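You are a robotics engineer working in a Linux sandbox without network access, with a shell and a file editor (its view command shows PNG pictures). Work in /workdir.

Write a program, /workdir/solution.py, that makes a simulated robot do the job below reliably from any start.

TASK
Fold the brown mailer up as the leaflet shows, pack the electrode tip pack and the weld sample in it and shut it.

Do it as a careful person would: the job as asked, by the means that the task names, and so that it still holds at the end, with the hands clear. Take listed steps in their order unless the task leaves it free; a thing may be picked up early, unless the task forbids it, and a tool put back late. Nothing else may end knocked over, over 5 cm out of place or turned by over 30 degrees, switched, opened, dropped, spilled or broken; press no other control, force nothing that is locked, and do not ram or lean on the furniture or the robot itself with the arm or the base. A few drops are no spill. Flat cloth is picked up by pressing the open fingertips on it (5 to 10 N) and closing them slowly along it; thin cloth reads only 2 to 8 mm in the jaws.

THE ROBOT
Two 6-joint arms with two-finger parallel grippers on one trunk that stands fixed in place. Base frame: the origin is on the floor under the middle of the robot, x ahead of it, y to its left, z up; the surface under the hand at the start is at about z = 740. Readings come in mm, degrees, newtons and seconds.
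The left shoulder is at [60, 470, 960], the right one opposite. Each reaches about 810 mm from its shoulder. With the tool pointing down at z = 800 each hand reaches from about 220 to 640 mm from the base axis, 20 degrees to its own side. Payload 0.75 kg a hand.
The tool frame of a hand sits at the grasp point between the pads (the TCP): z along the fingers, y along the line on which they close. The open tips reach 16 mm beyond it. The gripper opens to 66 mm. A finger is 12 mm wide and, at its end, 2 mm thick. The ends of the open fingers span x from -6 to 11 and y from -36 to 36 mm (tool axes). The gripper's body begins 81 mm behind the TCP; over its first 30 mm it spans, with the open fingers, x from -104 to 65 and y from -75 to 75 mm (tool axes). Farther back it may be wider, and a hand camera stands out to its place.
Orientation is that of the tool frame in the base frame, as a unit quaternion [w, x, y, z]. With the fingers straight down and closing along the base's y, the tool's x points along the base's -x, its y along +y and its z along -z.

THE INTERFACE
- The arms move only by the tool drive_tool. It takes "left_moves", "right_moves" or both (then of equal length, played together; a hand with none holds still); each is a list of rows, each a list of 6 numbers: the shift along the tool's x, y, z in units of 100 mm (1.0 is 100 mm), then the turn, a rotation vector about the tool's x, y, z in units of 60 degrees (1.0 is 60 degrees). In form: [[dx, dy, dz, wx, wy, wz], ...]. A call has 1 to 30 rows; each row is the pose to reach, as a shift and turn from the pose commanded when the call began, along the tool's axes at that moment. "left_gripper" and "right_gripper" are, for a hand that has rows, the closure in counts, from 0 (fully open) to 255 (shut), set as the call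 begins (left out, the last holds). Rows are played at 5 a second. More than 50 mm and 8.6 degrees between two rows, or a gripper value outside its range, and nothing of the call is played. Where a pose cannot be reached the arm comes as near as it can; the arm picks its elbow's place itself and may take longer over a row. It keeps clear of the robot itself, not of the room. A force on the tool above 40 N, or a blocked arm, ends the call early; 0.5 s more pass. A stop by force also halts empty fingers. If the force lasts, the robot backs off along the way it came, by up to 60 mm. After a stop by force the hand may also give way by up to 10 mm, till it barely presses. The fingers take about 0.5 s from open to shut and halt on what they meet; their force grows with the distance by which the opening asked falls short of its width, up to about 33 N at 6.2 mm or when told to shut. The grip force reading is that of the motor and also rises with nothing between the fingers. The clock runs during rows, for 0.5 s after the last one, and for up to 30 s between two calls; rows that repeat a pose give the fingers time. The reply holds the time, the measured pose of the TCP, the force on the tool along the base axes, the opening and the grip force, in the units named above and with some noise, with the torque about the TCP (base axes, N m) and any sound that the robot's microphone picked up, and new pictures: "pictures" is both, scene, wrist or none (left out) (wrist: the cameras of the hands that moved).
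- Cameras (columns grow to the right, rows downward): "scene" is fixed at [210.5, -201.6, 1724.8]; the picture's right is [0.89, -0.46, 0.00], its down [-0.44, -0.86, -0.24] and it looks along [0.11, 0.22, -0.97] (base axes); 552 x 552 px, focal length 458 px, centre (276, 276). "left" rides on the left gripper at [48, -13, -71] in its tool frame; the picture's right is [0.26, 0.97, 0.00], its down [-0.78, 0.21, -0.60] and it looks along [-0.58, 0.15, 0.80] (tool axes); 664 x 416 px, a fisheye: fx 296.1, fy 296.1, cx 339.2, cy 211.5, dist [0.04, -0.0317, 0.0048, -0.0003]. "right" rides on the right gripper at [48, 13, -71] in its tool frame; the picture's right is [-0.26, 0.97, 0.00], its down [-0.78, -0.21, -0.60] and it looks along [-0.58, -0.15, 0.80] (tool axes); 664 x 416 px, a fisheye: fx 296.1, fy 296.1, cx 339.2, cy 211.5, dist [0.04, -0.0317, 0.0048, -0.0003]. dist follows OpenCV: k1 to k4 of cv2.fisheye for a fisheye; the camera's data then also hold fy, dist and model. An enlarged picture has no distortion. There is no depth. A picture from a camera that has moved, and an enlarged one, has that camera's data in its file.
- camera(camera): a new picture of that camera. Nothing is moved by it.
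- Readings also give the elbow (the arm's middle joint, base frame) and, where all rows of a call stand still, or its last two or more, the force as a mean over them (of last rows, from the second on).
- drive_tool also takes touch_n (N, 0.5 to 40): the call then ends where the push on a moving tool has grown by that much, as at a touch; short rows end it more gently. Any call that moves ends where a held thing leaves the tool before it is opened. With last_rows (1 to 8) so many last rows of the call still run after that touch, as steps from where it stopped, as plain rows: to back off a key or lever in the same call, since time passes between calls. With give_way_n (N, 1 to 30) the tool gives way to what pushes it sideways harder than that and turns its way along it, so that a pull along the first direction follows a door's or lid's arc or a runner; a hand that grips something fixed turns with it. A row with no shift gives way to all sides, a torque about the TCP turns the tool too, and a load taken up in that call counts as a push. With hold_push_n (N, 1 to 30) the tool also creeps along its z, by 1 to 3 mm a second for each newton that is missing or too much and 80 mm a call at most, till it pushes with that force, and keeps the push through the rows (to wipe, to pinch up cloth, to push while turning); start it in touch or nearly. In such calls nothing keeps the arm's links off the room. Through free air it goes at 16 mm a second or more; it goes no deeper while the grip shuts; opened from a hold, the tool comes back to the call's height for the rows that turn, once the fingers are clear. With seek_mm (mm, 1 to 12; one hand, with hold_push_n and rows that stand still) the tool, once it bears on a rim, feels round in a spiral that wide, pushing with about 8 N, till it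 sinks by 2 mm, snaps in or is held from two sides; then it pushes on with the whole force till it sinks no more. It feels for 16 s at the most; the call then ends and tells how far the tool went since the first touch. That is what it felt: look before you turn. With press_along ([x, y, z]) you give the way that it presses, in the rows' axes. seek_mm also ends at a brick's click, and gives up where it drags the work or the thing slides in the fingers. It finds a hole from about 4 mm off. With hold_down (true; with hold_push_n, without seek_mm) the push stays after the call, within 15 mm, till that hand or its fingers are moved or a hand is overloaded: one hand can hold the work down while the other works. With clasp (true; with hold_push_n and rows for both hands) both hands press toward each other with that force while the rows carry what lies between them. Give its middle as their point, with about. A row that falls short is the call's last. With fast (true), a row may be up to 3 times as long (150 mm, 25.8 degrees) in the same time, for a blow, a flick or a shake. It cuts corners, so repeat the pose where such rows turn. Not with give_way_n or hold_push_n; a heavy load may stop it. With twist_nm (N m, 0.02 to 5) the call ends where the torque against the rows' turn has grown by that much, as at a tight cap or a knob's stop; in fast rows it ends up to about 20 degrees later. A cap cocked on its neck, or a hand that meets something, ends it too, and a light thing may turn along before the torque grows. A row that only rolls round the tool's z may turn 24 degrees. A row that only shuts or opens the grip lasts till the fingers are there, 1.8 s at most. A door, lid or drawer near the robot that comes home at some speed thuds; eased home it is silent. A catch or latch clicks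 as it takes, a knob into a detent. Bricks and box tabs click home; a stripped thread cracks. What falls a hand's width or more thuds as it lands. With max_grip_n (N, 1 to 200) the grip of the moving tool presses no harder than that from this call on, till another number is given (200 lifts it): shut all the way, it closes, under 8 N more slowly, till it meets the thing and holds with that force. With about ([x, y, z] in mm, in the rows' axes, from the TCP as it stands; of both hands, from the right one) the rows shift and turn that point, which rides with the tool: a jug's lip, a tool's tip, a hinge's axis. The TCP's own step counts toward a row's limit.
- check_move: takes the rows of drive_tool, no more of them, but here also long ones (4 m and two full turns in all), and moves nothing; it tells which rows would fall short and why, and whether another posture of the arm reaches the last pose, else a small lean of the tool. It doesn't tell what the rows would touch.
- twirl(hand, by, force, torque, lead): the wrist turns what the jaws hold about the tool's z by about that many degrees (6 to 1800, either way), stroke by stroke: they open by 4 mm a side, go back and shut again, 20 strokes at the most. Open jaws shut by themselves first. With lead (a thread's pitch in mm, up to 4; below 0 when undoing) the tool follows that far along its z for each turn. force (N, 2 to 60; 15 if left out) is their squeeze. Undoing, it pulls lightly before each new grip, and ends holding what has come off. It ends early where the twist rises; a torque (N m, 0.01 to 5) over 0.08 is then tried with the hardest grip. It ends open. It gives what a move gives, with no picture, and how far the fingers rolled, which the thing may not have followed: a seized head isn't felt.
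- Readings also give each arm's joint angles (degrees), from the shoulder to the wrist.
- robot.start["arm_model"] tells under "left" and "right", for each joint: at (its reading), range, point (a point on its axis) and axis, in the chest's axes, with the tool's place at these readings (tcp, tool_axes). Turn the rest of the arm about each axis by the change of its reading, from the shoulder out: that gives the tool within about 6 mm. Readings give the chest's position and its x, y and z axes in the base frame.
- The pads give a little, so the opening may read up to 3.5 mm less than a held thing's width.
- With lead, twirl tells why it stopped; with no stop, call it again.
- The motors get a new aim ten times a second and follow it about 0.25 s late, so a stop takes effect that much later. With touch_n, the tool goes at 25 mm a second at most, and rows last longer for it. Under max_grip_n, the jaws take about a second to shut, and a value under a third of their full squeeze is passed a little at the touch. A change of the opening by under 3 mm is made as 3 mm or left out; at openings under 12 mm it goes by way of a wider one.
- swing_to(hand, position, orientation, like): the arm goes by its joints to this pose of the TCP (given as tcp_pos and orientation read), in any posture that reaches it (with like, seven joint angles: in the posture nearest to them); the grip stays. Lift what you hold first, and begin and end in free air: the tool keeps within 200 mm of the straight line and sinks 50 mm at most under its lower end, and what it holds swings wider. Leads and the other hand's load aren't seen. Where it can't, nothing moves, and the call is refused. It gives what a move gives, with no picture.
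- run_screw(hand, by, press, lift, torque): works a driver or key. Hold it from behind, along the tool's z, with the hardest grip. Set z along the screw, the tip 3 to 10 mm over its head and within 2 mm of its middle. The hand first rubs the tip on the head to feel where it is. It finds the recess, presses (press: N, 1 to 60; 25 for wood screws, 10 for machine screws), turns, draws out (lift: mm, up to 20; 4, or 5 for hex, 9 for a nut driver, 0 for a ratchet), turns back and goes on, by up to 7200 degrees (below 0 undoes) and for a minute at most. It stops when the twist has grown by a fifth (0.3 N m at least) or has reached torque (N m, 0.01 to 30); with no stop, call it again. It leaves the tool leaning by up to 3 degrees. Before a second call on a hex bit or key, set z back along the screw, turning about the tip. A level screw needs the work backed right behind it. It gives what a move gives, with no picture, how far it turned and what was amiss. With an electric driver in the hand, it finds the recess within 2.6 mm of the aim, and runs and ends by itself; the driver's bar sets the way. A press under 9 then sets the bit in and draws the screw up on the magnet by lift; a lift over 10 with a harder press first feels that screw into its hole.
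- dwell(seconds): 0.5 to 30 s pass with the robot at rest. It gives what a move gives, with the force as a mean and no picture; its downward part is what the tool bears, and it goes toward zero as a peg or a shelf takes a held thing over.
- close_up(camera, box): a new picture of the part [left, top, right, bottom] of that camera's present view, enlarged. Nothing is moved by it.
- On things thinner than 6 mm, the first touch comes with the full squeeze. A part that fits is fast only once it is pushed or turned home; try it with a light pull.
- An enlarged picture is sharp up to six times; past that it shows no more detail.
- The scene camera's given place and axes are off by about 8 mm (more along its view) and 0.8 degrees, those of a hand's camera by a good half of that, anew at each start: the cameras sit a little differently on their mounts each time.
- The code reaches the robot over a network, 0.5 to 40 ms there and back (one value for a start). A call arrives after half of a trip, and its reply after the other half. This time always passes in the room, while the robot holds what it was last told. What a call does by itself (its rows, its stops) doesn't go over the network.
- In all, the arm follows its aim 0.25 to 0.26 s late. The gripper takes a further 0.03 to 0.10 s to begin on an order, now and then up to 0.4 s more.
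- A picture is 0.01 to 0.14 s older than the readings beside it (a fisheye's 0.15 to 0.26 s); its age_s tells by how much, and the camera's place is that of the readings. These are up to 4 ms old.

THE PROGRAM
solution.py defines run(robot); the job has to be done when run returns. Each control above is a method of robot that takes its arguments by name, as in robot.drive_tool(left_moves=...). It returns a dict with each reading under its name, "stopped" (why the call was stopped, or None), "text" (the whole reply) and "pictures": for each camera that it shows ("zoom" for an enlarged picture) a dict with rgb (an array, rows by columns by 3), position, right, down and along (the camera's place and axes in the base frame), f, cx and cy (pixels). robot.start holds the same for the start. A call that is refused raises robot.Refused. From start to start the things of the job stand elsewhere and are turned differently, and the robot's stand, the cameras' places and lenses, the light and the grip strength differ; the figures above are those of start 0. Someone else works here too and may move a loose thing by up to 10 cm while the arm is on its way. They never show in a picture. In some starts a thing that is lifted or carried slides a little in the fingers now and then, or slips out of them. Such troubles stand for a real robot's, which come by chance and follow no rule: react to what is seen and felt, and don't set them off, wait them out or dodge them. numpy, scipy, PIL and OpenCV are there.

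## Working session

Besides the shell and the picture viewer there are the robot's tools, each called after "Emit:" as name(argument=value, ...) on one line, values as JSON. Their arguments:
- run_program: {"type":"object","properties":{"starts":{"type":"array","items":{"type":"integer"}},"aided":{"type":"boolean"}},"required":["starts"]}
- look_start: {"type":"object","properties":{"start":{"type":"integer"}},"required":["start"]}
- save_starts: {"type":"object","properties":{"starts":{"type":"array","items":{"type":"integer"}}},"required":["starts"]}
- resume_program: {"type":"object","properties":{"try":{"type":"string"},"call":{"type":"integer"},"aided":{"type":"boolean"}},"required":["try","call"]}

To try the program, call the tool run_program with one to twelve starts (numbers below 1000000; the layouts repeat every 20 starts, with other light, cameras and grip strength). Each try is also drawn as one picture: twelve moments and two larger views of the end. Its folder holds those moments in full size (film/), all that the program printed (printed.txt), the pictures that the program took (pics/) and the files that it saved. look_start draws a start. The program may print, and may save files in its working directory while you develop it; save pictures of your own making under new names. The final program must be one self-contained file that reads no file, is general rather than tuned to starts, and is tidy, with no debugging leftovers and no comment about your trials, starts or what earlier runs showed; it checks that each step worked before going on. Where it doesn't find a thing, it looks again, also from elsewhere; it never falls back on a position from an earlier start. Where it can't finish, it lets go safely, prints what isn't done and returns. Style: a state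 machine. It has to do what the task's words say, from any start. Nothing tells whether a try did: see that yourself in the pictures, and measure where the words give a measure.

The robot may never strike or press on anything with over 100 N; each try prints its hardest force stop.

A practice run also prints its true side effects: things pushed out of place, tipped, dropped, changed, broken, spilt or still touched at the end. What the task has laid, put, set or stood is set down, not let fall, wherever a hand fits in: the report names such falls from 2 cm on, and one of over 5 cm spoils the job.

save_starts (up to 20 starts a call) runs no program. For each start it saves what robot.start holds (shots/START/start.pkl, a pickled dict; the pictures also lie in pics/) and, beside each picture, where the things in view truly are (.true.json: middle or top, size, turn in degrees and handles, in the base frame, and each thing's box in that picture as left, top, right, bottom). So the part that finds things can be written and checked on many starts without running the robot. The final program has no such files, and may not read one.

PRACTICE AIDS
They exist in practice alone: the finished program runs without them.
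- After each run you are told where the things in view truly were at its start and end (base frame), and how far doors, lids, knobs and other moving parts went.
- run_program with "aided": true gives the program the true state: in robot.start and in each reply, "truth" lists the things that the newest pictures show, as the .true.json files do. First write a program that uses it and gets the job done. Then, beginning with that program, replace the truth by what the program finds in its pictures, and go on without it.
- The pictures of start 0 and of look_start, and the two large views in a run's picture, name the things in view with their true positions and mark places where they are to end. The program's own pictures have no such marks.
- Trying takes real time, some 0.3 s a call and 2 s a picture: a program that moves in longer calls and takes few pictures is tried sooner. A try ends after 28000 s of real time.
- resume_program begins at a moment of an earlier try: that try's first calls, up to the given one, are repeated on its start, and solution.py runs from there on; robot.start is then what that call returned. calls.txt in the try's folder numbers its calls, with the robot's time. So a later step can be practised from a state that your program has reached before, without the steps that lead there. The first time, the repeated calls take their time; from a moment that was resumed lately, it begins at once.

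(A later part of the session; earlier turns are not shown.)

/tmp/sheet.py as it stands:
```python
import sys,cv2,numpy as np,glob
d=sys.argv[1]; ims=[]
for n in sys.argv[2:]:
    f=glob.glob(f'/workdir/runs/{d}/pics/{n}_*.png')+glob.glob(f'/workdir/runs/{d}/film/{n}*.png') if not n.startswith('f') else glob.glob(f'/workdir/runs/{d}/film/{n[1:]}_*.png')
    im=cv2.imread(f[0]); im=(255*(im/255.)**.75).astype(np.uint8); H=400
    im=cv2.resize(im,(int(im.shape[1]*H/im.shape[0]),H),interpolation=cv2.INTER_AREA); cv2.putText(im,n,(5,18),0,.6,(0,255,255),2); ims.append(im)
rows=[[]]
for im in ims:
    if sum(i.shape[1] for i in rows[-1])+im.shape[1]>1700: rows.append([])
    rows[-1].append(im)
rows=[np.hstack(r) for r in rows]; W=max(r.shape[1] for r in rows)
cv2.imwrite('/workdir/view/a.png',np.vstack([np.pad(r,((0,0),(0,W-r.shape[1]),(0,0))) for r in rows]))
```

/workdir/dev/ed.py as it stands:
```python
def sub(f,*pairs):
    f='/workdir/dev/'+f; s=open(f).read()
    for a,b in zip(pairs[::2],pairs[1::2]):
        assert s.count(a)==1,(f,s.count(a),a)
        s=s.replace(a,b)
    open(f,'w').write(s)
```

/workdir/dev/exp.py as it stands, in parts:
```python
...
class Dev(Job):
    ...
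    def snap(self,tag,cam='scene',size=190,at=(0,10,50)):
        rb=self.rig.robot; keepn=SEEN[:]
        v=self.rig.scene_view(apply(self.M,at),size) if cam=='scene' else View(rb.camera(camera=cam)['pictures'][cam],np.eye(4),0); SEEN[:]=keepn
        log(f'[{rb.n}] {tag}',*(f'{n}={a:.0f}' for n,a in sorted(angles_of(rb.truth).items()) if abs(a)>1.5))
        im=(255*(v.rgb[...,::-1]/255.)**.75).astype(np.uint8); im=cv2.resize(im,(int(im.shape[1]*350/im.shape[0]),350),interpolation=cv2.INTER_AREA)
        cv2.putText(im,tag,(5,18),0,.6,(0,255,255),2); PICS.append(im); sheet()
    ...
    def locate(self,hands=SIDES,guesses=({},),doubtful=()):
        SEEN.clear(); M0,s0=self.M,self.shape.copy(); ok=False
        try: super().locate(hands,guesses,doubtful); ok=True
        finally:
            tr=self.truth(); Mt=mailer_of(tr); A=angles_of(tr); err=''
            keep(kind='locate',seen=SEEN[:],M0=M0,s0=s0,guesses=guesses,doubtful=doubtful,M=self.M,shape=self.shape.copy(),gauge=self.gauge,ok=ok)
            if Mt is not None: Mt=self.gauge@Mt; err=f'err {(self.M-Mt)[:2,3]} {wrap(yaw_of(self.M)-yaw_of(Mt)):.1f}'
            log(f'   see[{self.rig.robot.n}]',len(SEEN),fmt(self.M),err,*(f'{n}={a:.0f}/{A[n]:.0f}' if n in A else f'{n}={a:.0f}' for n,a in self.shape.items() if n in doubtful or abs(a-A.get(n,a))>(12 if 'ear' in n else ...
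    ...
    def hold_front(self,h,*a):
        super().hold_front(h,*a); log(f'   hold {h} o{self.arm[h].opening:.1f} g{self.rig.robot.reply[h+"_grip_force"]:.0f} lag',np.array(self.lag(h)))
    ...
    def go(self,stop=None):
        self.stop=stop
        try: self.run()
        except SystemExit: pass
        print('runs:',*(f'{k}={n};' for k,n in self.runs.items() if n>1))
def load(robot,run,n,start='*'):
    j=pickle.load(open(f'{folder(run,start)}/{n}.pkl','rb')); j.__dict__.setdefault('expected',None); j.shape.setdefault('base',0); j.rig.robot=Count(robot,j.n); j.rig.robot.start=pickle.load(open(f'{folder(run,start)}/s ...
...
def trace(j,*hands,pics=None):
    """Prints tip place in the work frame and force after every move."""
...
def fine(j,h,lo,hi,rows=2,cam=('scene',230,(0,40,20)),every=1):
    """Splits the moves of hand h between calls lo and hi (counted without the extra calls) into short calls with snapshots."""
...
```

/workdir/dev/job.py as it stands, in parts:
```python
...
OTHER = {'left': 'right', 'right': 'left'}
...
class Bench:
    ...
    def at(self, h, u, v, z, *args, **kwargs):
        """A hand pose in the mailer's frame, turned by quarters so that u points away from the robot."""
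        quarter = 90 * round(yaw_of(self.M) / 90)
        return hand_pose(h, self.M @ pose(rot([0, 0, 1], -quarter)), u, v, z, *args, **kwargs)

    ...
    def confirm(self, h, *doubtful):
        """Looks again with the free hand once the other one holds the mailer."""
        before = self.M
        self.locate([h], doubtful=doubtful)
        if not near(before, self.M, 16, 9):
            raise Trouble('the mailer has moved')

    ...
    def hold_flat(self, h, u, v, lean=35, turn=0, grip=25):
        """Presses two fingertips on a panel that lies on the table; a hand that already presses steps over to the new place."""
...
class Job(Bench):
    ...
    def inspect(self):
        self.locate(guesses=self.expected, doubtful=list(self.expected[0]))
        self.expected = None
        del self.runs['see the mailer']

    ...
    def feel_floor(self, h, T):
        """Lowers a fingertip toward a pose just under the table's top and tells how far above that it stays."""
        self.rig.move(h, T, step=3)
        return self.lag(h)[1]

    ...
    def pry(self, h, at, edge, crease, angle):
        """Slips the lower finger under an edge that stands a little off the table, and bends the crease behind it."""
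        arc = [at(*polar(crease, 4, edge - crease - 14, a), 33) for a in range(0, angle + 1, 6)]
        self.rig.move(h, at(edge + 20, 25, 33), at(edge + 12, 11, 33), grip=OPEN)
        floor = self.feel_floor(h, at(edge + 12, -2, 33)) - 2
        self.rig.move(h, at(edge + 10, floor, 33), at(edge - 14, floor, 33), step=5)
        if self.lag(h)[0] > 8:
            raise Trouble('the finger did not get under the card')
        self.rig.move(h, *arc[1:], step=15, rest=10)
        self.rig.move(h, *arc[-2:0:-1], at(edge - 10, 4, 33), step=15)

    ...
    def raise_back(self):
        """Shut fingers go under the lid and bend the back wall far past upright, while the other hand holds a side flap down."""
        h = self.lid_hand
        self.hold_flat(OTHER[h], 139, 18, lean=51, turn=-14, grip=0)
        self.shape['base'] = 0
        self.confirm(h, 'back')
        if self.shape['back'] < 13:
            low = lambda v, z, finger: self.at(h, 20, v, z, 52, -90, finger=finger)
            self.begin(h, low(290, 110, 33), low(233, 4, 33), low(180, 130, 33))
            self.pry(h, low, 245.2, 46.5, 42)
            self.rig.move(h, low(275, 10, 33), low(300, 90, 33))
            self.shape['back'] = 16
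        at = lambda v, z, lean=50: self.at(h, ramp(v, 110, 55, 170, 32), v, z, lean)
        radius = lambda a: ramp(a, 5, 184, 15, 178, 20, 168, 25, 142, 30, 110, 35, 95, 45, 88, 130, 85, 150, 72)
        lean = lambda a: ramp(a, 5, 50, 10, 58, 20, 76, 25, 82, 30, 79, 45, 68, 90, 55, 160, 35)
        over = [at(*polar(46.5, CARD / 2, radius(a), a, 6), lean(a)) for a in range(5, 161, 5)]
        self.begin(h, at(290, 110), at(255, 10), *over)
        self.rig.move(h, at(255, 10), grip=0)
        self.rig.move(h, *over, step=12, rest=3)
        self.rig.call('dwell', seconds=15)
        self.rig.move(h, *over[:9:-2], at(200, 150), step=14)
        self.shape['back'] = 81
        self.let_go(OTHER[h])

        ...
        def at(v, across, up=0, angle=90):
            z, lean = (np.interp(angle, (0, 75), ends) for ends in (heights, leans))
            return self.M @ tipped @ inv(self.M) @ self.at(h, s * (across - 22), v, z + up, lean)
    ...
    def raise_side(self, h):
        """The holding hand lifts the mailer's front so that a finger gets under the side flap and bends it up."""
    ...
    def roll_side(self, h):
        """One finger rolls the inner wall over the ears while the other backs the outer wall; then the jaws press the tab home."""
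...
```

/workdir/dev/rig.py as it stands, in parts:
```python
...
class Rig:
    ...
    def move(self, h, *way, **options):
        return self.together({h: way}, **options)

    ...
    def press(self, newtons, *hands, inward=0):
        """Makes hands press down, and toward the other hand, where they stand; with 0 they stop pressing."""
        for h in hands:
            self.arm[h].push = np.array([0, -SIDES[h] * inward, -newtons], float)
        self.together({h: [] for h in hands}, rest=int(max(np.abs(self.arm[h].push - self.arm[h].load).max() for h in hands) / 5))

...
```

```bash
cd /workdir; ls runs/058_start5/*.pkl runs/058_start2/*.pkl | xargs -n1 basename | tr '\n' ' '; ls runs | tail -3; grep -n "def hold_flat" -A14 dev/job.py
```

```text
0.pkl 106.pkl 115.pkl 124.pkl 163.pkl 172.pkl 194.pkl 203.pkl 212.pkl 220.pkl 244.pkl 253.pkl 277.pkl 65.pkl 89.pkl 99.pkl looks.pkl start.pkl 0.pkl 106.pkl 114.pkl 123.pkl 162.pkl 65.pkl 89.pkl 99.pkl looks.pkl start.pkl 057_start5
058_start2
058_start5
127:    def hold_flat(self, h, u, v, lean=35, turn=0, grip=25):
128-        """Presses two fingertips on a panel that lies on the table; a hand that already presses steps over to the new place."""
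129-        at = lambda out, z: self.at(h, u, v + out, z, lean, turn=turn)
130-        if self.arm[h].push.any():
131-            self.rig.press(0, h)
132-            self.rig.move(h, raised(self.arm[h].goal, 20), step=8)
133-        else:
134-            self.begin(h, at(50, 120), at(0, 6), at(0, 60) if turn else at(-75, 6))
135-        self.exit[h] = [at(0, 12), backed(at(0, 20), 130)]
136-        self.rig.move(h, at(0, 60 if turn else 28), at(0, 18), grip=grip)
137-        self.rig.move(h, at(0, 6), step=4)
138-        self.rig.press(14, h, inward=3)
139-
140-    def hold_front(self, h, v=36, z=40, lean=35):
141-        """Pinches the front wall from above, which keeps it upright, sets the mailer straight and presses it on the table."""
```

```bash
cd /workdir; cat > /tmp/e3.py <<'E'
import sys; sys.path.insert(0,'/workdir/dev')
from ed import sub
sub('job.py','lean=35, turn=0, grip=25):','lean=35, turn=0, grip=25, force=14):',
'self.rig.press(14, h, inward=3)','self.rig.press(force, h, inward=3)',
'lean=51, turn=-14, grip=0)','lean=51, turn=-14, grip=0, force=26)',
'''        floor = self.feel_floor(h, at(edge + 12, -2, 33)) - 2
        self.rig.move(h, at(edge + 10, floor, 33), at(edge - 14, floor, 33), step=5)
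''','''        floor = self.feel_floor(h, at(edge + 12, -2, 33)) - 2
        self.rig.move(h, at(edge + 12, floor + 1, 33), at(edge - 14, floor + 1, 33), step=5)
''')
E
python3 /tmp/e3.py; cat > solution.py <<'E'
import sys; sys.path.insert(0,'/workdir/dev')
from exp import *
def run(robot):
    j=load(robot,58,162,5); j.inspect(); n=j.rig.robot.n; trace(j,'left','right')
    fine(j,'left',n+17,n+19,4,('scene',230,(0,0,40)),1)
    j.raise_back(); j.snap('end'); j.locate(doubtful=['back'])
E
```

```text
(no output)
```

Emit:
resume_program(try="058_start5", call=162, aided=true)

```text
start 5: the program ran to its end; ended at 327 s after 67 calls; force stops 0; side effects: none; picture: runs/059_start5/film.png
truly, at the start (base frame, mm): brown mailer middle [295.0, 46.0, 741.0], turned 32.0 degrees; electrode tip pack middle [230.0, -263.0, 748.0], turned -20.0 degrees; brown mailer inside top [292.0, 49.0, 743.0], turned 32.0 degrees; weld sample middle [404.0, 325.0, 748.0], turned -52.0 degrees; brown mailer right lid wing middle [295.0, 222.0, 741.0], turned to 0.0 degrees (shut 90.0, open 0.0); brown mailer right back ear middle [341.0, 161.0, 741.0], turned to 0.0 degrees (shut 90.0, open 0.0); brown mailer right inner wall middle [445.0, 139.0, 741.0], turned to -0.0 degrees (shut 90.0, open 0.0); brown mailer right wall top middle [418.0, 122.0, 741.0], turned to -0.0 degrees (shut 90.0, open 0.0); brown mailer left front ear middle [248.0, -69.0, 741.0], turned to -0.0 degrees (shut 90.0, open 0.0); brown mailer front wall middle [334.0, -18.0, 741.0], turned to 0.0 degrees (shut 90.0, open 0.0); brown mailer right outer wall middle [390.0, 105.0, 741.0], turned to -0.0 degrees (shut 90.0, open 0.0); brown mailer left outer wall middle [199.0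, -13.0, 741.0], turned to -0.0 degrees (shut 90.0, open 0.0); brown mailer lid middle [216.0, 173.0, 741.0], turned to -0.0 degrees (shut 90.0, open 0.0); brown mailer back wall middle [255.0, 110.0, 741.0], turned to -0.0 degrees (shut 90.0, open 0.0); brown mailer right front ear middle [418.0, 36.0, 741.0], turned to -0.0 degrees (shut 90.0, open 0.0); brown mailer left wall top middle [171.0, -30.0, 741.0], turned to -0.0 degrees (shut 90.0, open 0.0)
truly, at the end (base frame, mm): brown mailer middle [359.0, -58.0, 742.0], turned 3.0 degrees; electrode tip pack middle [395.0, -387.0, 748.0], turned -91.0 degrees; brown mailer inside top [359.0, -54.0, 743.0], turned 3.0 degrees; brown mailer tuck flap middle [356.0, -9.0, 915.0], turned to 1.1 degrees (shut 90.0, open 0.0); brown mailer lid middle [356.0, -10.0, 844.0], turned to 1.4 degrees (shut 90.0, open 0.0); brown mailer right lid wing middle [449.0, -2.0, 844.0], turned to -5.4 degrees (shut 90.0, open 0.0); brown mailer left lid wing middle [264.0, -15.0, 844.0], turned to 0.6 degrees (shut 90.0, open 0.0); brown mailer back wall middle [356.0, -11.0, 771.0], turned to 88.1 degrees (shut 90.0, open 0.0); brown mailer front wall middle [362.0, -110.0, 770.0], turned to 78.7 degrees (shut 90.0, open 0.0); brown mailer right back ear middle [455.0, 0.0, 769.0], turned to -13.3 degrees (shut 90.0, open 0.0); brown mailer left front ear middle [262.0, -116.0, 768.0], turned to -0.8 degrees (shut 90.0, open 0.0); brown mailer right front ear middle [462.0, -104.0, 768.0], turned to -0.8 degrees (shut 90.0, open 0.0); brown mailer left back ear middle [257.0, -12.0, 769.0], turned to -13.3 degrees (shut 90.0, open 0.0); brown mailer right outer wall middle [471.0, -52.0, 742.0], turned to -0.1 degrees (shut 90.0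, open 0.0); brown mailer left outer wall middle [247.0, -65.0, 742.0], turned to 0.1 degrees (shut 90.0, open 0.0); brown mailer right wall top middle [504.0, -50.0, 742.0], turned to 0.5 degrees (shut 90.0, open 0.0)
truly, parts that move: brown mailer right lid wing turns from 90 (shut) to 0 (open) degrees: 0 at the start, -16.3 to 0.2 on the way, -5.4 at the end; brown mailer right back ear turns from 90 (shut) to 0 (open) degrees: 0 at the start, -28.1 to 0.2 on the way, -13.3 at the end; brown mailer right inner wall turns from 90 (shut) to 0 (open) degrees: -0 at the start, -0 to -0 on the way, 0 at the end; brown mailer right wall top turns from 90 (shut) to 0 (open) degrees: -0 at the start, -0 to 1.6 on the way, 0.5 at the end; brown mailer left front ear turns from 90 (shut) to 0 (open) degrees: -0 at the start, -5.8 to 0.4 on the way, -0.8 at the end; brown mailer front wall turns from 90 (shut) to 0 (open) degrees: 0 at the start, -0.8 to 137.6 on the way, 78.7 at the end; brown mailer right outer wall turns from 90 (shut) to 0 (open) degrees: -0 at the start, -0.2 to 3 on the way, -0.1 at the end; brown mailer left outer wall turns from 90 (shut) to 0 (open) degrees: -0 at the start, -0 to 1.2 on the way, 0.1 at the end
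```

```bash
cd /workdir; cut -c1-130 runs/059_start5/log.txt
```

```text
   see[171] 3 (361,-53,3) err [0.3 0.5] -0.0 base=6 front=82/81 back=7/7
173 l [ 21 107 221] e[ 1 -1  6] F[ 3 -2 -2] o66 r [140 -18  14] e[ 1  0 -4] F[-13  -8   5] o0
174 l [ 21 107 222] e[ 1 -1  6] F[ 3 -3 -2] o66 r [141 -17   7] e[2 1 1] F[-13  -7   7] o0
175 l [ 21 107 222] e[ 1 -1  6] F[ 3 -3 -1] o66 r [135 -16   7] e[-4  2  1] F[11  5 22] o0
   flat right lag [-1.3  0.7]
   see[178] 2 (361,-53,3) err [0.1 0.4] -0.0 back=7/7
180 l [ 23 235  38] e[ 3 -2  1] F[-6  4  5] o66 r [135 -17   7] e[-4  1  1] F[ 6  3 23] o0
181 l [ 24 236  27] e[ 4 -1  3] F[-6  3  8] o65 r [135 -17   7] e[-4  1  1] F[ 7  3 23] o0
182 l [ 24 210  28] e[ 4 -1  0] F[-6  3  5] o66 r [135 -17   7] e[-5  1  1] F[ 5  2 24] o0
183 l [ 24 163 154] e[4 0 1] F[ 1  1 -8] o66 r [134 -17   7] e[-5  1  1] F[ 5  1 23] o0
184 l [ 21 215  30] e[1 0 0] F[-6  2  5] o66 r [134 -17   7] e[-5  1  1] F[ 2  1 23] o0
185 l [ 20 280 117] e[0 1 1] F[ 8 -3 -6] o66 r [134 -17   7] e[-5  1  1] F[ 3  1 23] o0
188 l [ 36 262  32] e[4 0 2] F[-5  3  4] o0 r [135 -17   7] e[-5  1  1] F[-3 -1 24] o0
[189] 188.0 back=14 front=81 topR=2
190 l [ 36 254  12] e[ 4 -1  2] F[-5  4  5] o0 r [135 -17   7] e[-5  1  1] F[-4 -1 24] o0
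[191] 188.4 back=14 front=81 topR=2
192 l [ 33 227  18] e[ 1 -1 -1] F[ 2 -1  4] o0 r [135 -17   7] e[-4  1  1] F[-3 -1 24] o0
[193] 189.0 back=14 front=81 topR=2
194 l [ 34 213  48] e[2 0 1] F[-6  3  7] o0 r [135 -17   7] e[-4  1  1] F[-3  0 23] o0
[195] 189.4 back=18 front=81 lid=2 topR=2
196 l [ 35 178  56] e[3 0 0] F[-5  3  6] o0 r [135 -17   7] e[-4  1  1] F[-3  0 24] o0
[197] 189.8 back=22 front=81 lid=4 topR=2
198 l [ 46 136  48] e[ 1  0 -3] F[-1  3 -9] o0 r [135 -17   7] e[-4  1  1] F[-1 -1 24] o0
[199] 189.12 back=28 front=81 lid=4 topR=2
200 l [ 55 110  59] e[ 0  2 -6] F[  0   4 -10] o0 r [135 -17   7] e[-4  1  1] F[-2 -1 24] o0
[201] 189.16 back=43 front=81 lid=5 outerR=3 topR=2
202 l [56 83 77] e[ 1  1 -4] F[ 1  3 -8] o0 r [135 -17   7] e[-4  1  1] F[-2  0 24] o0
[203] 189.20 back=66 front=81 lid=5 topR=2
204 l [57 54 87] e[ 2  1 -1] F[-7 11  4] o0 r [135 -17   7] e[-4  1  1] F[-1  0 24] o0
[205] 189.24 back=86 front=81 lid=5 topR=2
206 l [57 24 83] e[ 2  1 -1] F[-7 10  4] o0 r [135 -17   7] e[-4  1  1] F[-2  0 24] o0
[207] 189.28 back=105 front=81 lid=5 topR=2
208 l [57 -2 70] e[2 2 0] F[-8 11  4] o0 r [135 -17   7] e[-4  1  1] F[ 0  0 23] o0
[209] 189.32 back=124 front=81 lid=5 topR=2
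210 l [ 56 -16  52] e[ 1 -3  9] F[-11  13  10] o0 r [135 -17   7] e[-4  1  1] F[-1 -1 23] o0
[211] 189.36 back=140 bearL=-4 bearR=-5 front=81 lid=9 topR=2 wingR=-2
212 l [ 57 -23  46] e[ 2 -4 15] F[-9 15 14] o0 r [136 -19   7] e[-3 -1  1] F[ 0 -3 25] o0
[213] 189.40 back=145 bearR=-16 front=81 lid=10 topR=2 wingR=-15
214 l [ 57 -24  45] e[ 2 -5 13] F[ 5 -5 14] o0 r [136 -19   7] e[-3 -1  1] F[ 0 -1 24] o0
[215] 189.44 back=147 bearL=-21 bearR=-21 front=80 lid=7 topR=2 wingR=-16
217 l [ 32 201 149] e[ 0  1 -1] F[ 8 -6 -5] o0 r [135 -18   7] e[-4  0  1] F[-1 -1 24] o0
218 l [ 32 201 149] e[ 0  1 -1] F[ 7 -4 -6] o0 r [142 -17   8] e[3 1 2] F[-4 -3  5] o0
219 l [ 31 202 149] e[-1  2 -1] F[ 6 -4 -4] o0 r [ 163 -117   94] e[-1 -1 -8] F[-2  0 -6] o0
[220] end back=88 bearL=-13 bearR=-13 front=79 wingR=-5
222 l [ 17 114 217] e[-1 -1  1] F[-7  8 -2] o66 r [ 164 -118   97] e[ 1 -2 -5] F[ 0  1 -5] o0
226 l [ 17 114 217] e[-1 -2  1] F[-5  6 -1] o66 r [   3 -117  223] e[0 0 1] F[10  6  1] o66
   see[229] 3 (360,-57,4) err [ 0.3 -0.2] 0.2 back=87/88 bearL=1/-13
```

View /workdir/view/a.png

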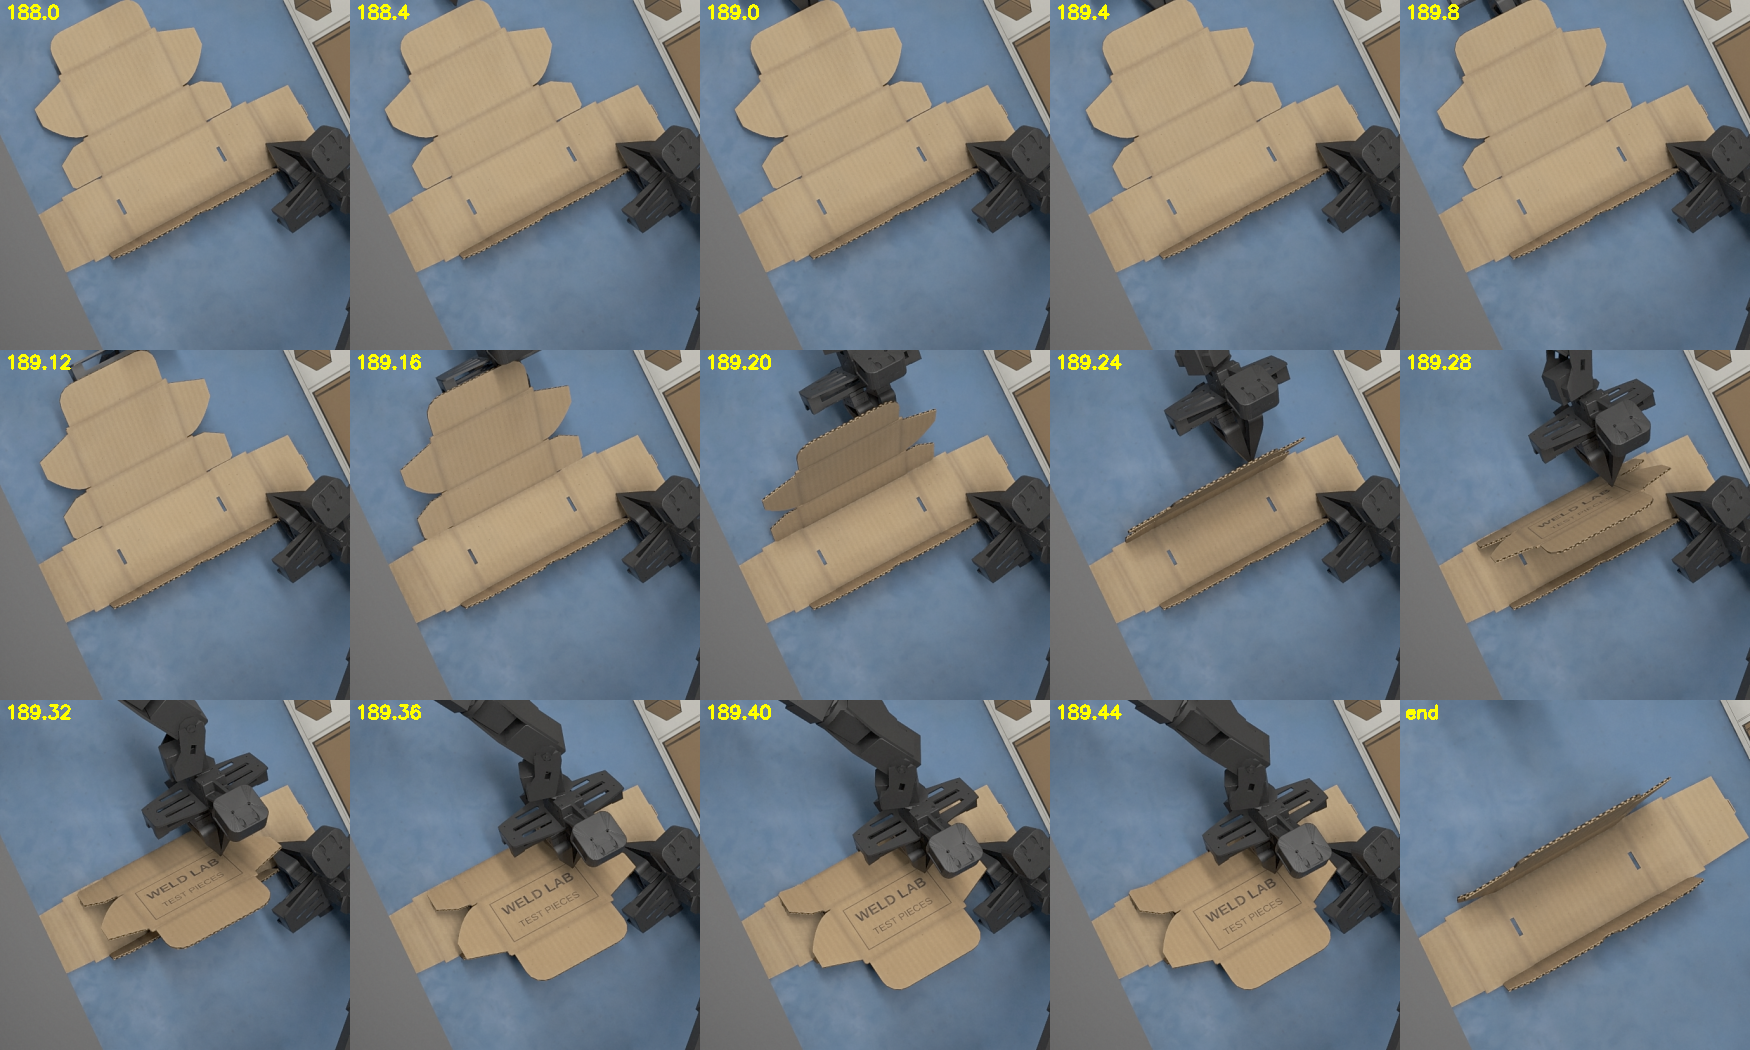

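```bash
cd /workdir; python3 - <<'E'
import sys; sys.path.insert(0,'dev')
from ed import sub
sub('job.py','self.hold_flat(OTHER[h], 139, 18,','self.hold_flat(OTHER[h], 142, 18,')
E
ls runs/057_start2/pics | grep png | tail -n 22 | tr '\n' ' '; python3 /tmp/sheet.py 057_start2 359 358 412 421 420 463 f08 f09 f10;  awk '{printf "%s:%s:%s ",$1,$2,substr($4,1,2)}' runs/057_start2/calls.txt | cut -d' ' -f305-420
```

```text
348_right.png 349_zoom.png 358_right.png 359_zoom.png 407_left.png 411_right.png 412_zoom.png 420_right.png 421_zoom.png 458_left.png 462_right.png 463_zoom.png 471_right.png 472_zoom.png 509_left.png 513_right.png 514_zoom.png 522_right.png 523_zoom.png 560_left.png 564_right.png 565_zoom.png 305:465.0:sw 306:466.1:dr 307:467.2:dw 308:467.2:ca 309:467.2:cl 310:469.7:sw 311:471.1:dr 312:472.4:dr 313:473.9:dr 314:474.6:dr 315:475.8:dr 316:476.8:dw 317:476.9:ca 318:476.9:cl 319:479.1:sw 320:481.0:dr 321:482.0:dr 322:483.5:dr 323:485.0:dr 324:486.4:dr 325:487.3:dr 326:492.3:dr 327:495.6:dr 328:496.7:sw 329:497.6:dr 330:502.2:dr 331:503.5:dr 332:507.2:dr 333:508.8:dr 334:509.9:dr 335:511.1:dr 336:512.6:dr 337:513.5:dr 338:514.9:dr 339:516.8:dr 340:519.5:dr 341:520.7:dr 342:522.2:dr 343:523.1:dr 344:524.5:dr 345:526.4:dr 346:529.2:dr 347:530.3:dr 348:531.8:dr 349:532.8:dr 350:534.1:dr 351:536.0:dr 352:538.8:dr 353:539.9:dr 354:541.0:dr 355:542.9:dr 356:545.9:sw 357:546.8:dr 358:548.0:dr 359:549.7:dr 360:551.3:sw 361:552.4:dr 362:553.4:dw 363:553.5:ca 364:555.1:sw 365:556.3:dr 366:557.3:dw 367:557.4:ca 368:557.4:cl 369:560.9:sw 370:562.2:dr 371:563.5:dr 372:565.1:dr 373:566.0:dr 374:566.9:dr 375:568.0:dw 376:568.0:ca 377:568.0:cl 378:570.5:sw 379:571.8:dr 380:575.3:dr 381:576.5:dr 382:579.6:dr 383:580.8:dr 384:581.9:dr 385:583.4:dr 386:585.2:dr 387:586.5:dr 388:588.5:dr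 389:591.2:dr 390:592.4:dr 391:593.9:dr 392:594.8:dr 393:596.2:dr 394:598.1:dr 395:600.8:dr 396:602.0:dr 397:603.5:dr 398:604.4:dr 399:605.8:dr 400:607.7:dr 401:610.5:dr 402:611.6:dr 403:612.7:dr 404:614.4:dr 405:617.5:sw 406:618.4:dr 407:619.6:dr 408:621.3:dr 409:622.9:sw 410:624.0:dr 411:625.0:dw 412:625.0:ca 413:626.8:sw 414:627.9:dr 415:628.9:dw 416:629.0:ca 417:629.0:cl 418:632.5:sw 419:633.9:dr 420:635.2:dr
```

View /workdir/view/a.png

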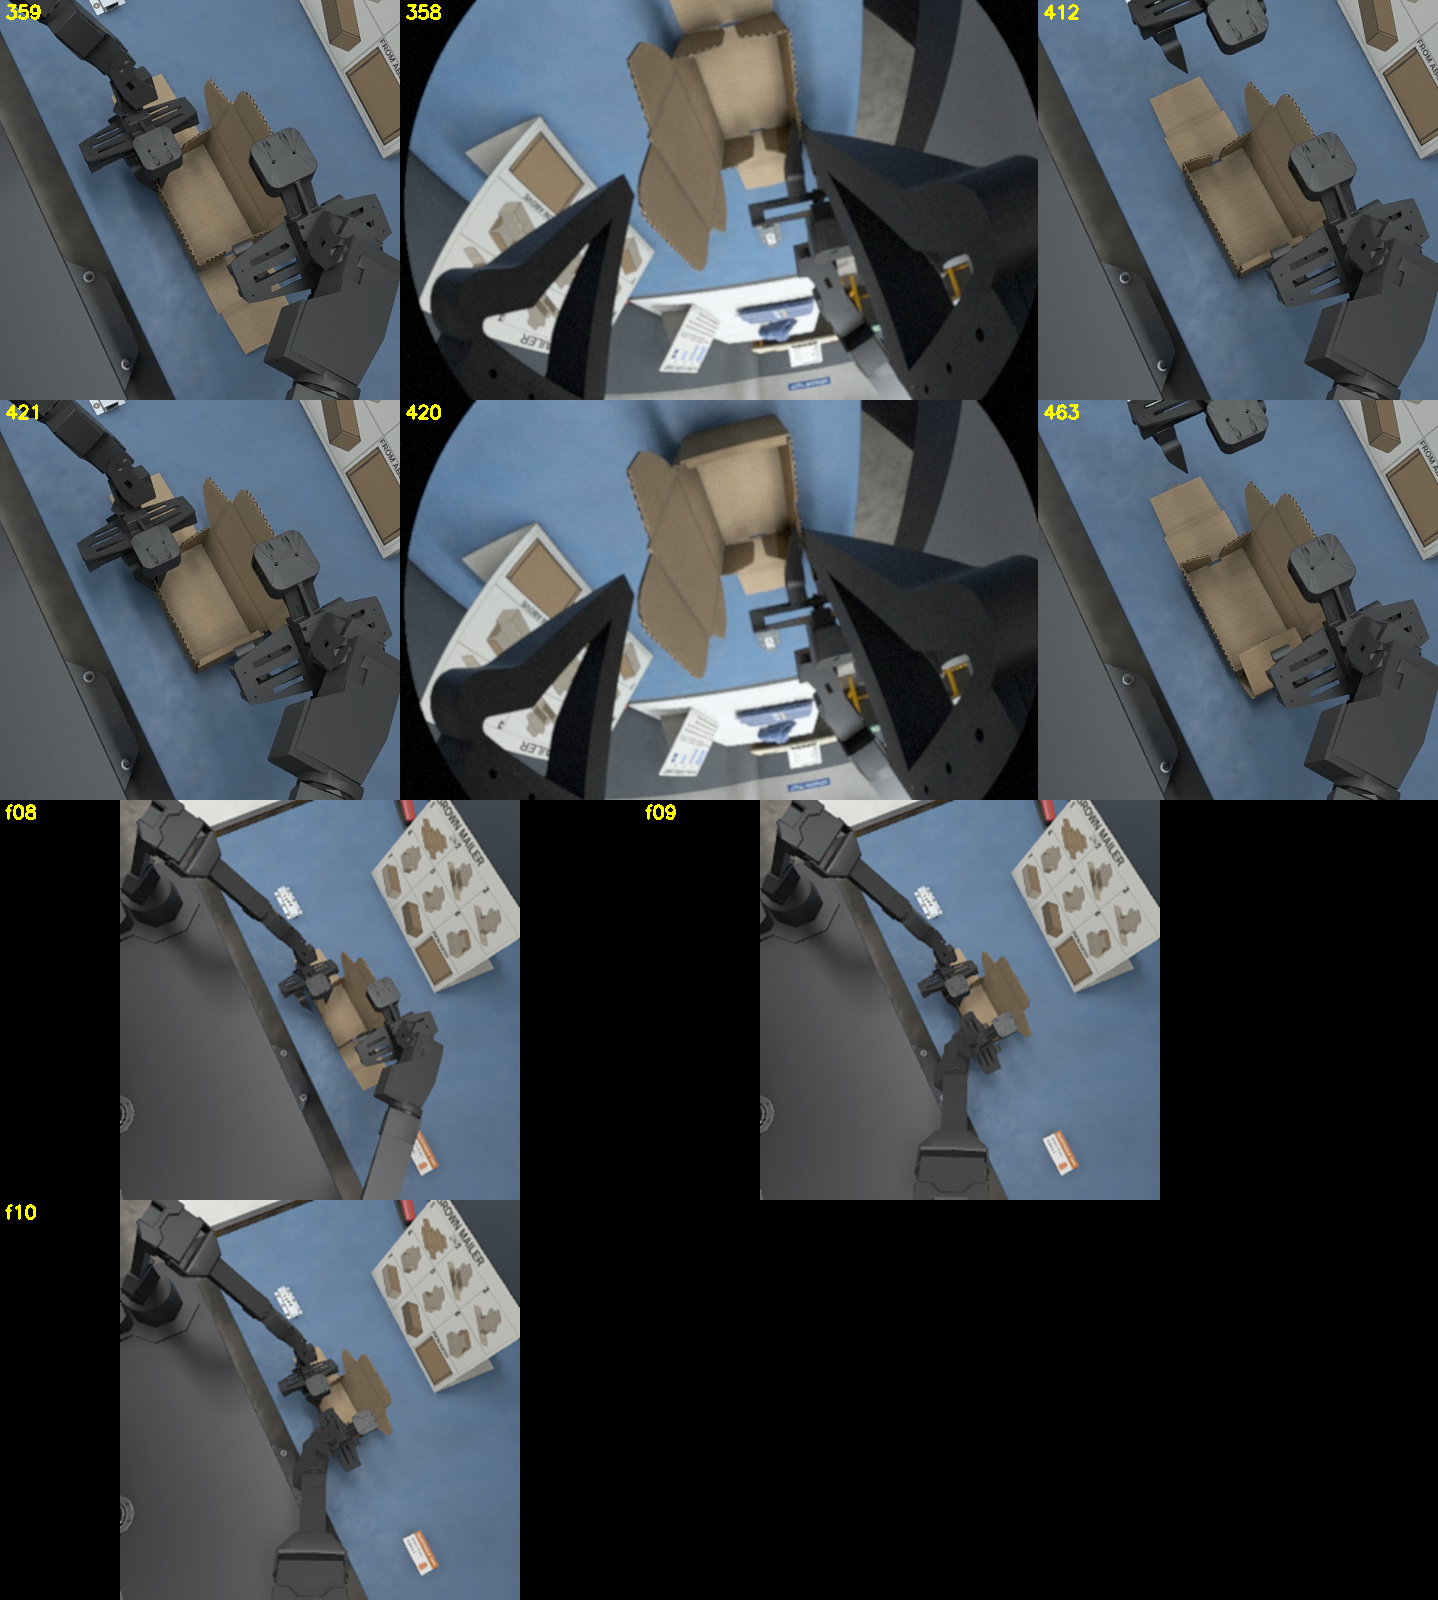

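```bash
cd /workdir; cat > solution.py <<'E'
import sys; sys.path.insert(0,'/workdir/dev')
from exp import *
def run(robot):
    j=load(robot,58,277,2); j.inspect(); h='right'
    j.hold_front('left'); j.confirm(h); j.raise_side(h); n=j.rig.robot.n
    trace(j,'right',pics=(n+3,['right'],[('left',)]))
    j.roll_side(h); j.snap('end')
E
```

```text
(no output)
```

Emit:
resume_program(try="058_start2", call=277, aided=true)

```text
start 2: the program crashed; ended at 457 s after 23 calls; force stops 1, the hardest at 40 N; side effects: lab mailer left dust is still touched; picture: runs/060_start2/film.png
truly, at the start (base frame, mm): brown mailer middle [363.0, 127.0, 741.0], turned 38.0 degrees; electrode tip pack middle [400.0, -275.0, 748.0], turned -136.0 degrees; brown mailer inside top [360.0, 130.0, 743.0], turned 38.0 degrees; weld sample middle [440.0, 329.0, 748.0], turned 46.0 degrees; brown mailer left front ear middle [330.0, 7.0, 741.0], turned to -0.0 degrees (shut 90.0, open 0.0); brown mailer left wall top middle [249.0, 38.0, 741.0], turned to -0.0 degrees (shut 90.0, open 0.0); brown mailer left inner wall middle [224.0, 18.0, 741.0], turned to -0.0 degrees (shut 90.0, open 0.0); brown mailer left outer wall middle [274.0, 58.0, 741.0], turned to -0.0 degrees (shut 90.0, open 0.0); brown mailer front wall middle [409.0, 68.0, 741.0], turned to 0.0 degrees (shut 90.0, open 0.0); brown mailer right back ear middle [396.0, 247.0, 741.0], turned to 0.0 degrees (shut 90.0, open 0.0); brown mailer back wall middle [316.0, 187.0, 741.0], turned to -0.0 degrees (shut 90.0, open 0.0); brown mailer left back ear middle [238.0, 124.0, 741.0], turned to 0.0 degrees (shut 90.0, open 0.0); brown mailer right lid wing middle [344.0, 302.0, 741.0],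 turned to 0.0 degrees (shut 90.0, open 0.0); brown mailer lid middle [271.0, 245.0, 741.0], turned to -0.0 degrees (shut 90.0, open 0.0); brown mailer right outer wall middle [451.0, 196.0, 741.0], turned to -0.0 degrees (shut 90.0, open 0.0); brown mailer right wall top middle [477.0, 216.0, 741.0], turned to -0.0 degrees (shut 90.0, open 0.0)
truly, at the end (base frame, mm): brown mailer middle [338.0, -196.0, 742.0], turned 17.0 degrees; electrode tip pack middle [393.0, -391.0, 748.0], turned -90.0 degrees; brown mailer inside top [337.0, -192.0, 743.0], turned 17.0 degrees; weld sample middle [396.0, 381.0, 748.0], turned 91.0 degrees; brown mailer front wall middle [353.0, -243.0, 771.0], turned to 83.5 degrees (shut 90.0, open 0.0); brown mailer left front ear middle [258.0, -273.0, 770.0], turned to -1.2 degrees (shut 90.0, open 0.0); brown mailer back wall middle [316.0, -125.0, 751.0], turned to 19.6 degrees (shut 90.0, open 0.0); brown mailer lid middle [295.0, -59.0, 776.0], turned to 0.9 degrees (shut 90.0, open 0.0); brown mailer right front ear middle [448.0, -213.0, 770.0], turned to 1.4 degrees (shut 90.0, open 0.0); brown mailer left lid wing middle [207.0, -87.0, 776.0], turned to 1.4 degrees (shut 90.0, open 0.0); brown mailer left back ear middle [221.0, -157.0, 750.0], turned to 0.2 degrees (shut 90.0, open 0.0); brown mailer tuck flap middle [276.0, 4.0, 800.0], turned to 1.4 degrees (shut 90.0, open 0.0); brown mailer right lid wing middle [384.0, -32.0, 776.0], turned to 1.2 degrees (shut 90.0, open 0.0); brown mailer left outer wall middle [231.0, -230.0, 742.0], turned to 0.1 degrees (shut 90.0, open 0.0); brown mailer right back ear middle [412.0, -97.0, 750.0], turned to 0.0 degrees (shut 90.0, open 0.0); brown mailer right outer wall middle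 [446.0, -162.0, 742.0], turned to 0.5 degrees (shut 90.0, open 0.0)
truly, parts that move: brown mailer left front ear turns from 90 (shut) to 0 (open) degrees: -0 at the start, -13 to 0.1 on the way, -1.2 at the end; brown mailer left wall top turns from 90 (shut) to 0 (open) degrees: -0 at the start, -1.3 to -0 on the way, -0.6 at the end; brown mailer left inner wall turns from 90 (shut) to 0 (open) degrees: -0 at the start, -0.8 to -0 on the way, -0.8 at the end; brown mailer left outer wall turns from 90 (shut) to 0 (open) degrees: -0 at the start, -0 to 1.1 on the way, 0.1 at the end; brown mailer front wall turns from 90 (shut) to 0 (open) degrees: 0 at the start, -1 to 141 on the way, 83.5 at the end; brown mailer right back ear turns from 90 (shut) to 0 (open) degrees: 0 at the start, -0.4 to 0.3 on the way, 0 at the end; brown mailer back wall turns from 90 (shut) to 0 (open) degrees: -0 at the start, -0.1 to 40.9 on the way, 19.6 at the end; brown mailer left back ear turns from 90 (shut) to 0 (open) degrees: 0 at the start, 0 to 0.3 on the way, 0.2 at the end
Traceback (most recent call last):
  File "solution.py", line 4, in run
    j=load(robot,58,277,2); j.inspect(); h='right'
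                            ~~~~~~~~~^^
  File "/workdir/dev/job.py", line 287, in inspect
    self.locate(guesses=self.expected, doubtful=list(self.expected[0]))
    ~~~~~~~~~~~^^^^^^^^^^^^^^^^^^^^^^^^^^^^^^^^^^^^^^^^^^^^^^^^^^^^^^^^
  File "/workdir/dev/exp.py", line 75, in locate
    try: super().locate(hands,guesses,doubtful); ok=True
         ~~~~~~~~~~~~~~^^^^^^^^^^^^^^^^^^^^^^^^
  File "/workdir/dev/job.py", line 99, in locate
    raise Trouble('the mailer was not recognised')
rig.Trouble: the mailer was not recognised
```

```bash
cd /workdir; cut -c1-150 runs/060_start2/log.txt
```

```text
   see[300] 9 (380,4,-90) err [ 35.9 198.7] -107.6 back=79/20 fearR=94/1 bearR=94/0 fearL=96/-1 bearL=98/0
```

```bash
cd /workdir; cat > solution.py <<'E'
import sys; sys.path.insert(0,'/workdir/dev')
from exp import *
def run(robot):
    j=load(robot,58,163,2); j.go(stop='lock the'); h='right'
    j.hold_front('left'); j.confirm(h); j.raise_side(h); n=j.rig.robot.n
    trace(j,'right',pics=(n+3,['right'],[('left',)]))
    j.roll_side(h); j.snap('end')
E
```

```text
(no output)
```

Emit:
resume_program(try="058_start2", call=163, aided=true)

```text
start 2: the program crashed; ended at 493 s after 164 calls; force stops 1, the hardest at 40 N; side effects: lab mailer front is still touched; lab mailer right side is still touched; lab mailer right inner is still touched; picture: runs/061_start2/film.png
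truly, at the start (base frame, mm): brown mailer middle [363.0, 127.0, 741.0], turned 38.0 degrees; electrode tip pack middle [400.0, -275.0, 748.0], turned -136.0 degrees; brown mailer inside top [360.0, 130.0, 743.0], turned 38.0 degrees; weld sample middle [440.0, 329.0, 748.0], turned 46.0 degrees; brown mailer left front ear middle [330.0, 7.0, 741.0], turned to -0.0 degrees (shut 90.0, open 0.0); brown mailer left wall top middle [249.0, 38.0, 741.0], turned to -0.0 degrees (shut 90.0, open 0.0); brown mailer left inner wall middle [224.0, 18.0, 741.0], turned to -0.0 degrees (shut 90.0, open 0.0); brown mailer left outer wall middle [274.0, 58.0, 741.0], turned to -0.0 degrees (shut 90.0, open 0.0); brown mailer front wall middle [409.0, 68.0, 741.0], turned to 0.0 degrees (shut 90.0, open 0.0); brown mailer right back ear middle [396.0, 247.0, 741.0], turned to 0.0 degrees (shut 90.0, open 0.0); brown mailer back wall middle [316.0, 187.0, 741.0], turned to -0.0 degrees (shut 90.0, open 0.0); brown mailer left back ear middle [238.0, 124.0, 741.0], turned to 0.0 degrees (shut 90.0, open 0.0); brown mailer right lid wing middle [344.0, 302.0, 741.0], turned to 0.0 degrees (shut 90.0, open 0.0); brown mailer lid middle [271.0, 245.0, 741.0], turned to -0.0 degrees (shut 90.0, open 0.0); brown mailer right outer wall middle [451.0, 196.0, 741.0], turned to -0.0 degrees (shut 90.0, open 0.0); brown mailer right wall top middle [477.0, 216.0, 741.0], turned to -0.0 degrees (shut 90.0, open 0.0)
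truly, at the end (base frame, mm): brown mailer middle [386.0, 4.0, 742.0], turned -88.0 degrees; electrode tip pack middle [393.0, -391.0, 748.0], turned -90.0 degrees; brown mailer inside top [390.0, 4.0, 743.0], turned -88.0 degrees; weld sample middle [396.0, 381.0, 748.0], turned 91.0 degrees; brown mailer right wall top middle [388.0, -76.0, 800.0], turned to 80.8 degrees (shut 90.0, open 0.0); brown mailer right inner wall middle [388.0, -73.0, 772.0], turned to 99.7 degrees (shut 90.0, open 0.0); brown mailer right outer wall middle [389.0, -79.0, 771.0], turned to 90.0 degrees (shut 90.0, open 0.0); brown mailer right front ear middle [362.0, -77.0, 769.0], turned to 89.5 degrees (shut 90.0, open 0.0); brown mailer right back ear middle [416.0, -75.0, 770.0], turned to 89.5 degrees (shut 90.0, open 0.0); brown mailer left front ear middle [357.0, 82.0, 769.0], turned to 94.2 degrees (shut 90.0, open 0.0); brown mailer front wall middle [339.0, 3.0, 770.0], turned to 89.6 degrees (shut 90.0, open 0.0); brown mailer right lid wing middle [438.0, -88.0, 844.0], turned to 0.9 degrees (shut 90.0, open 0.0); brown mailer left back ear middle [412.0, 83.0, 770.0], turned to 93.9 degrees (shut 90.0, open 0.0); brown mailer left outer wall middle [383.0, 116.0, 742.0], turned to 0.9 degrees (shut 90.0, open 0.0); brown mailer back wall middle [434.0, 5.0, 771.0], turned to 87.5 degrees (shut 90.0, open 0.0); brown mailer lid middle [436.0, 5.0, 845.0], turned to 1.6 degrees (shut 90.0, open 0.0)
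truly, parts that move: brown mailer left front ear turns from 90 (shut) to 0 (open) degrees: -0 at the start, -13 to 172 on the way, 94.2 at the end; brown mailer left wall top turns from 90 (shut) to 0 (open) degrees: -0 at the start, -1.3 to -0 on the way, -0.2 at the end; brown mailer left inner wall turns from 90 (shut) to 0 (open) degrees: -0 at the start, -0.5 to -0 on the way, -0.3 at the end; brown mailer left outer wall turns from 90 (shut) to 0 (open) degrees: -0 at the start, -0 to 1.1 on the way, 0.9 at the end; brown mailer front wall turns from 90 (shut) to 0 (open) degrees: 0 at the start, -1 to 141 on the way, 89.6 at the end; brown mailer right back ear turns from 90 (shut) to 0 (open) degrees: 0 at the start, -27.8 to 172 on the way, 89.5 at the end; brown mailer back wall turns from 90 (shut) to 0 (open) degrees: -0 at the start, -0.1 to 148.1 on the way, 87.5 at the end; brown mailer left back ear turns from 90 (shut) to 0 (open) degrees: 0 at the start, -27.8 to 172 on the way, 93.9 at the end
see the mailer
raise the back wall
see the mailer
turn the front to the robot
see the mailer
fold the left ears
see the mailer
fold the right ears
see the mailer
runs:
Traceback (most recent call last):
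  File "solution.py", line 7, in run
    j.roll_side(h); j.snap('end')
    ~~~~~~~~~~~^^^
  File "/workdir/dev/job.py", line 550, in roll_side
    self.rig.squeeze(h, lower(12, 0, 9), 0, step=3, rest=1)
    ~~~~~~~~~~~~~~~~^^^^^^^^^^^^^^^^^^^^^^^^^^^^^^^^^^^^^^^
  File "/workdir/dev/rig.py", line 223, in squeeze
    return self.move(h, T, grip=grip, **options)
           ~~~~~~~~~^^^^^^^^^^^^^^^^^^^^^^^^^^^^
  File "/workdir/dev/rig.py", line 217, in move
    return self.together({h: way}, **options)
           ~~~~~~~~~~~~~^^^^^^^^^^^^^^^^^^^^^
  File "/workdir/dev/rig.py", line 214, in together
    return self.play(goals, **options)
           ~~~~~~~~~^^^^^^^^^^^^^^^^^^
  File "/workdir/dev/exp.py", line 124, in play
    try: return op(self,goals,**k)
                ~~^^^^^^^^^^^^^^^^
  File "/workdir/dev/rig.py", line 199, in play
    raise (Slipped if 'left the tool' in reply['text'] else Trouble)('a move was cut short: ' + ' '.join(told))
rig.Trouble: a move was cut short: stopped in row 11 (right hand): the force on the tool passed its limit at 40 N (the readings are from after the stop); the commanded pose is now the measured one
```

```bash
cd /workdir; cut -c1-150 runs/061_start2/log.txt
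```

```text
   see[172] 3 (374,-49,3) err [ 0.4 -0.2] -0.4 base=7 front=84/84 back=7/7
[172 242s] raise the back wall
   flat right lag [-3.8  2.6]
   see[179] 2 (374,-50,3) err [ 0.3 -0.4] 0.0 back=8/7
   see[203] 3 (374,-58,6) err [-0.6  0. ] 0.0 base=-0 back=88/88
[203 316s] turn the front to the robot
   see[219] 3 (381,-1,-90) err [0.3 0.1] -0.1
[219 339s] fold the left ears
   hold right o2.1 g33 lag [ 1.9 -0.9]
   see[228] 2 (379,-3,-90) err [0.9 0.7] -0.1
   see[252] 3 (381,-0,-91) err [1.  0.6] -0.1 fearL=97/94 bearL=98/94
[252 388s] fold the right ears
   hold left o2.1 g33 lag [-0.4  0.9]
   see[261] 2 (381,3,-90) err [0.2 0.5] -0.2
   see[285] 3 (383,2,-89) err [0.1 0.2] -0.0 fearR=97/94 bearR=98/94
   hold left o1.7 g33 lag [ 0.4 -0.7]
   see[294] 2 (381,1,-90) err [0.8 0.7] 0.2
305 r [  -8 -213   57] e[2 0 1] F[-8 -4  6] o46
306 r [ -8 -76  68] e[ 2 -2 -2] F[ -8 -10   5] o46
[307] 306 back=82 bearL=94 bearR=94 fearL=94 fearR=94 front=90 innerR=13 lid=2 outerR=91 topR=34
308 r [ -8 -69  56] e[ 2 -1  0] F[ -8 -11   6] o46
[309] 308 back=82 bearL=94 bearR=94 fearL=94 fearR=96 front=90 innerR=12 lid=2 outerR=91 topR=64
310 r [  5 -62  33] e[1 2 1] F[ -5 -10   5] o46
[311] 310 back=83 bearL=94 bearR=93 fearL=94 fearR=94 front=90 innerR=39 lid=2 outerR=90 topR=90
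312 r [  4 -65  26] e[0 2 1] F[ -5 -10   6] o38
[313] 312 back=83 bearL=94 bearR=93 fearL=94 fearR=94 front=90 innerR=51 lid=2 outerR=90 topR=91
314 r [  6 -71  25] e[0 0 0] F[1 3 2] o25
[315] 314 back=83 bearL=94 bearR=93 fearL=94 fearR=95 front=90 innerR=68 lid=2 outerR=91 topR=91
316 r [  6 -71  25] e[2 2 4] F[4 4 8] o24
[317] 316 back=83 bearL=94 bearR=93 fearL=94 fearR=95 front=89 innerR=68 lid=2 outerR=91 topR=91
318 r [  5 -79  27] e[1 3 5] F[ 5 12  0] o8
[319] 318 back=83 bearL=94 bearR=90 fearL=94 fearR=90 front=90 innerR=110 outerR=90 topR=70
320 r [  4 -81  25] e[0 1 3] F[ 6 13 -3] o16
[321] 320 back=83 bearL=94 bearR=89 fearL=94 fearR=89 front=90 innerR=109 outerR=90 topR=70
322 r [  2 -84  38] e[-2 -2 -4] F[ 6  9 -8] o16
[323] 322 back=83 bearL=94 bearR=89 fearL=94 fearR=89 front=90 innerR=108 lid=2 outerR=90 topR=70
324 r [  2 -82  40] e[-2  0 -2] F[-2 -3 -1] o8
[325] 324 back=83 bearL=94 bearR=89 fearL=94 fearR=90 front=90 innerR=110 lid=2 outerR=90 topR=70
  ? 326 heard: click
326 r [ 11 -76  36] e[0 0 0] F[0 2 1] o9
[327] 326 back=88 bearL=94 bearR=90 fearL=94 fearR=90 front=90 innerR=100 lid=2 outerR=90 topR=81
```

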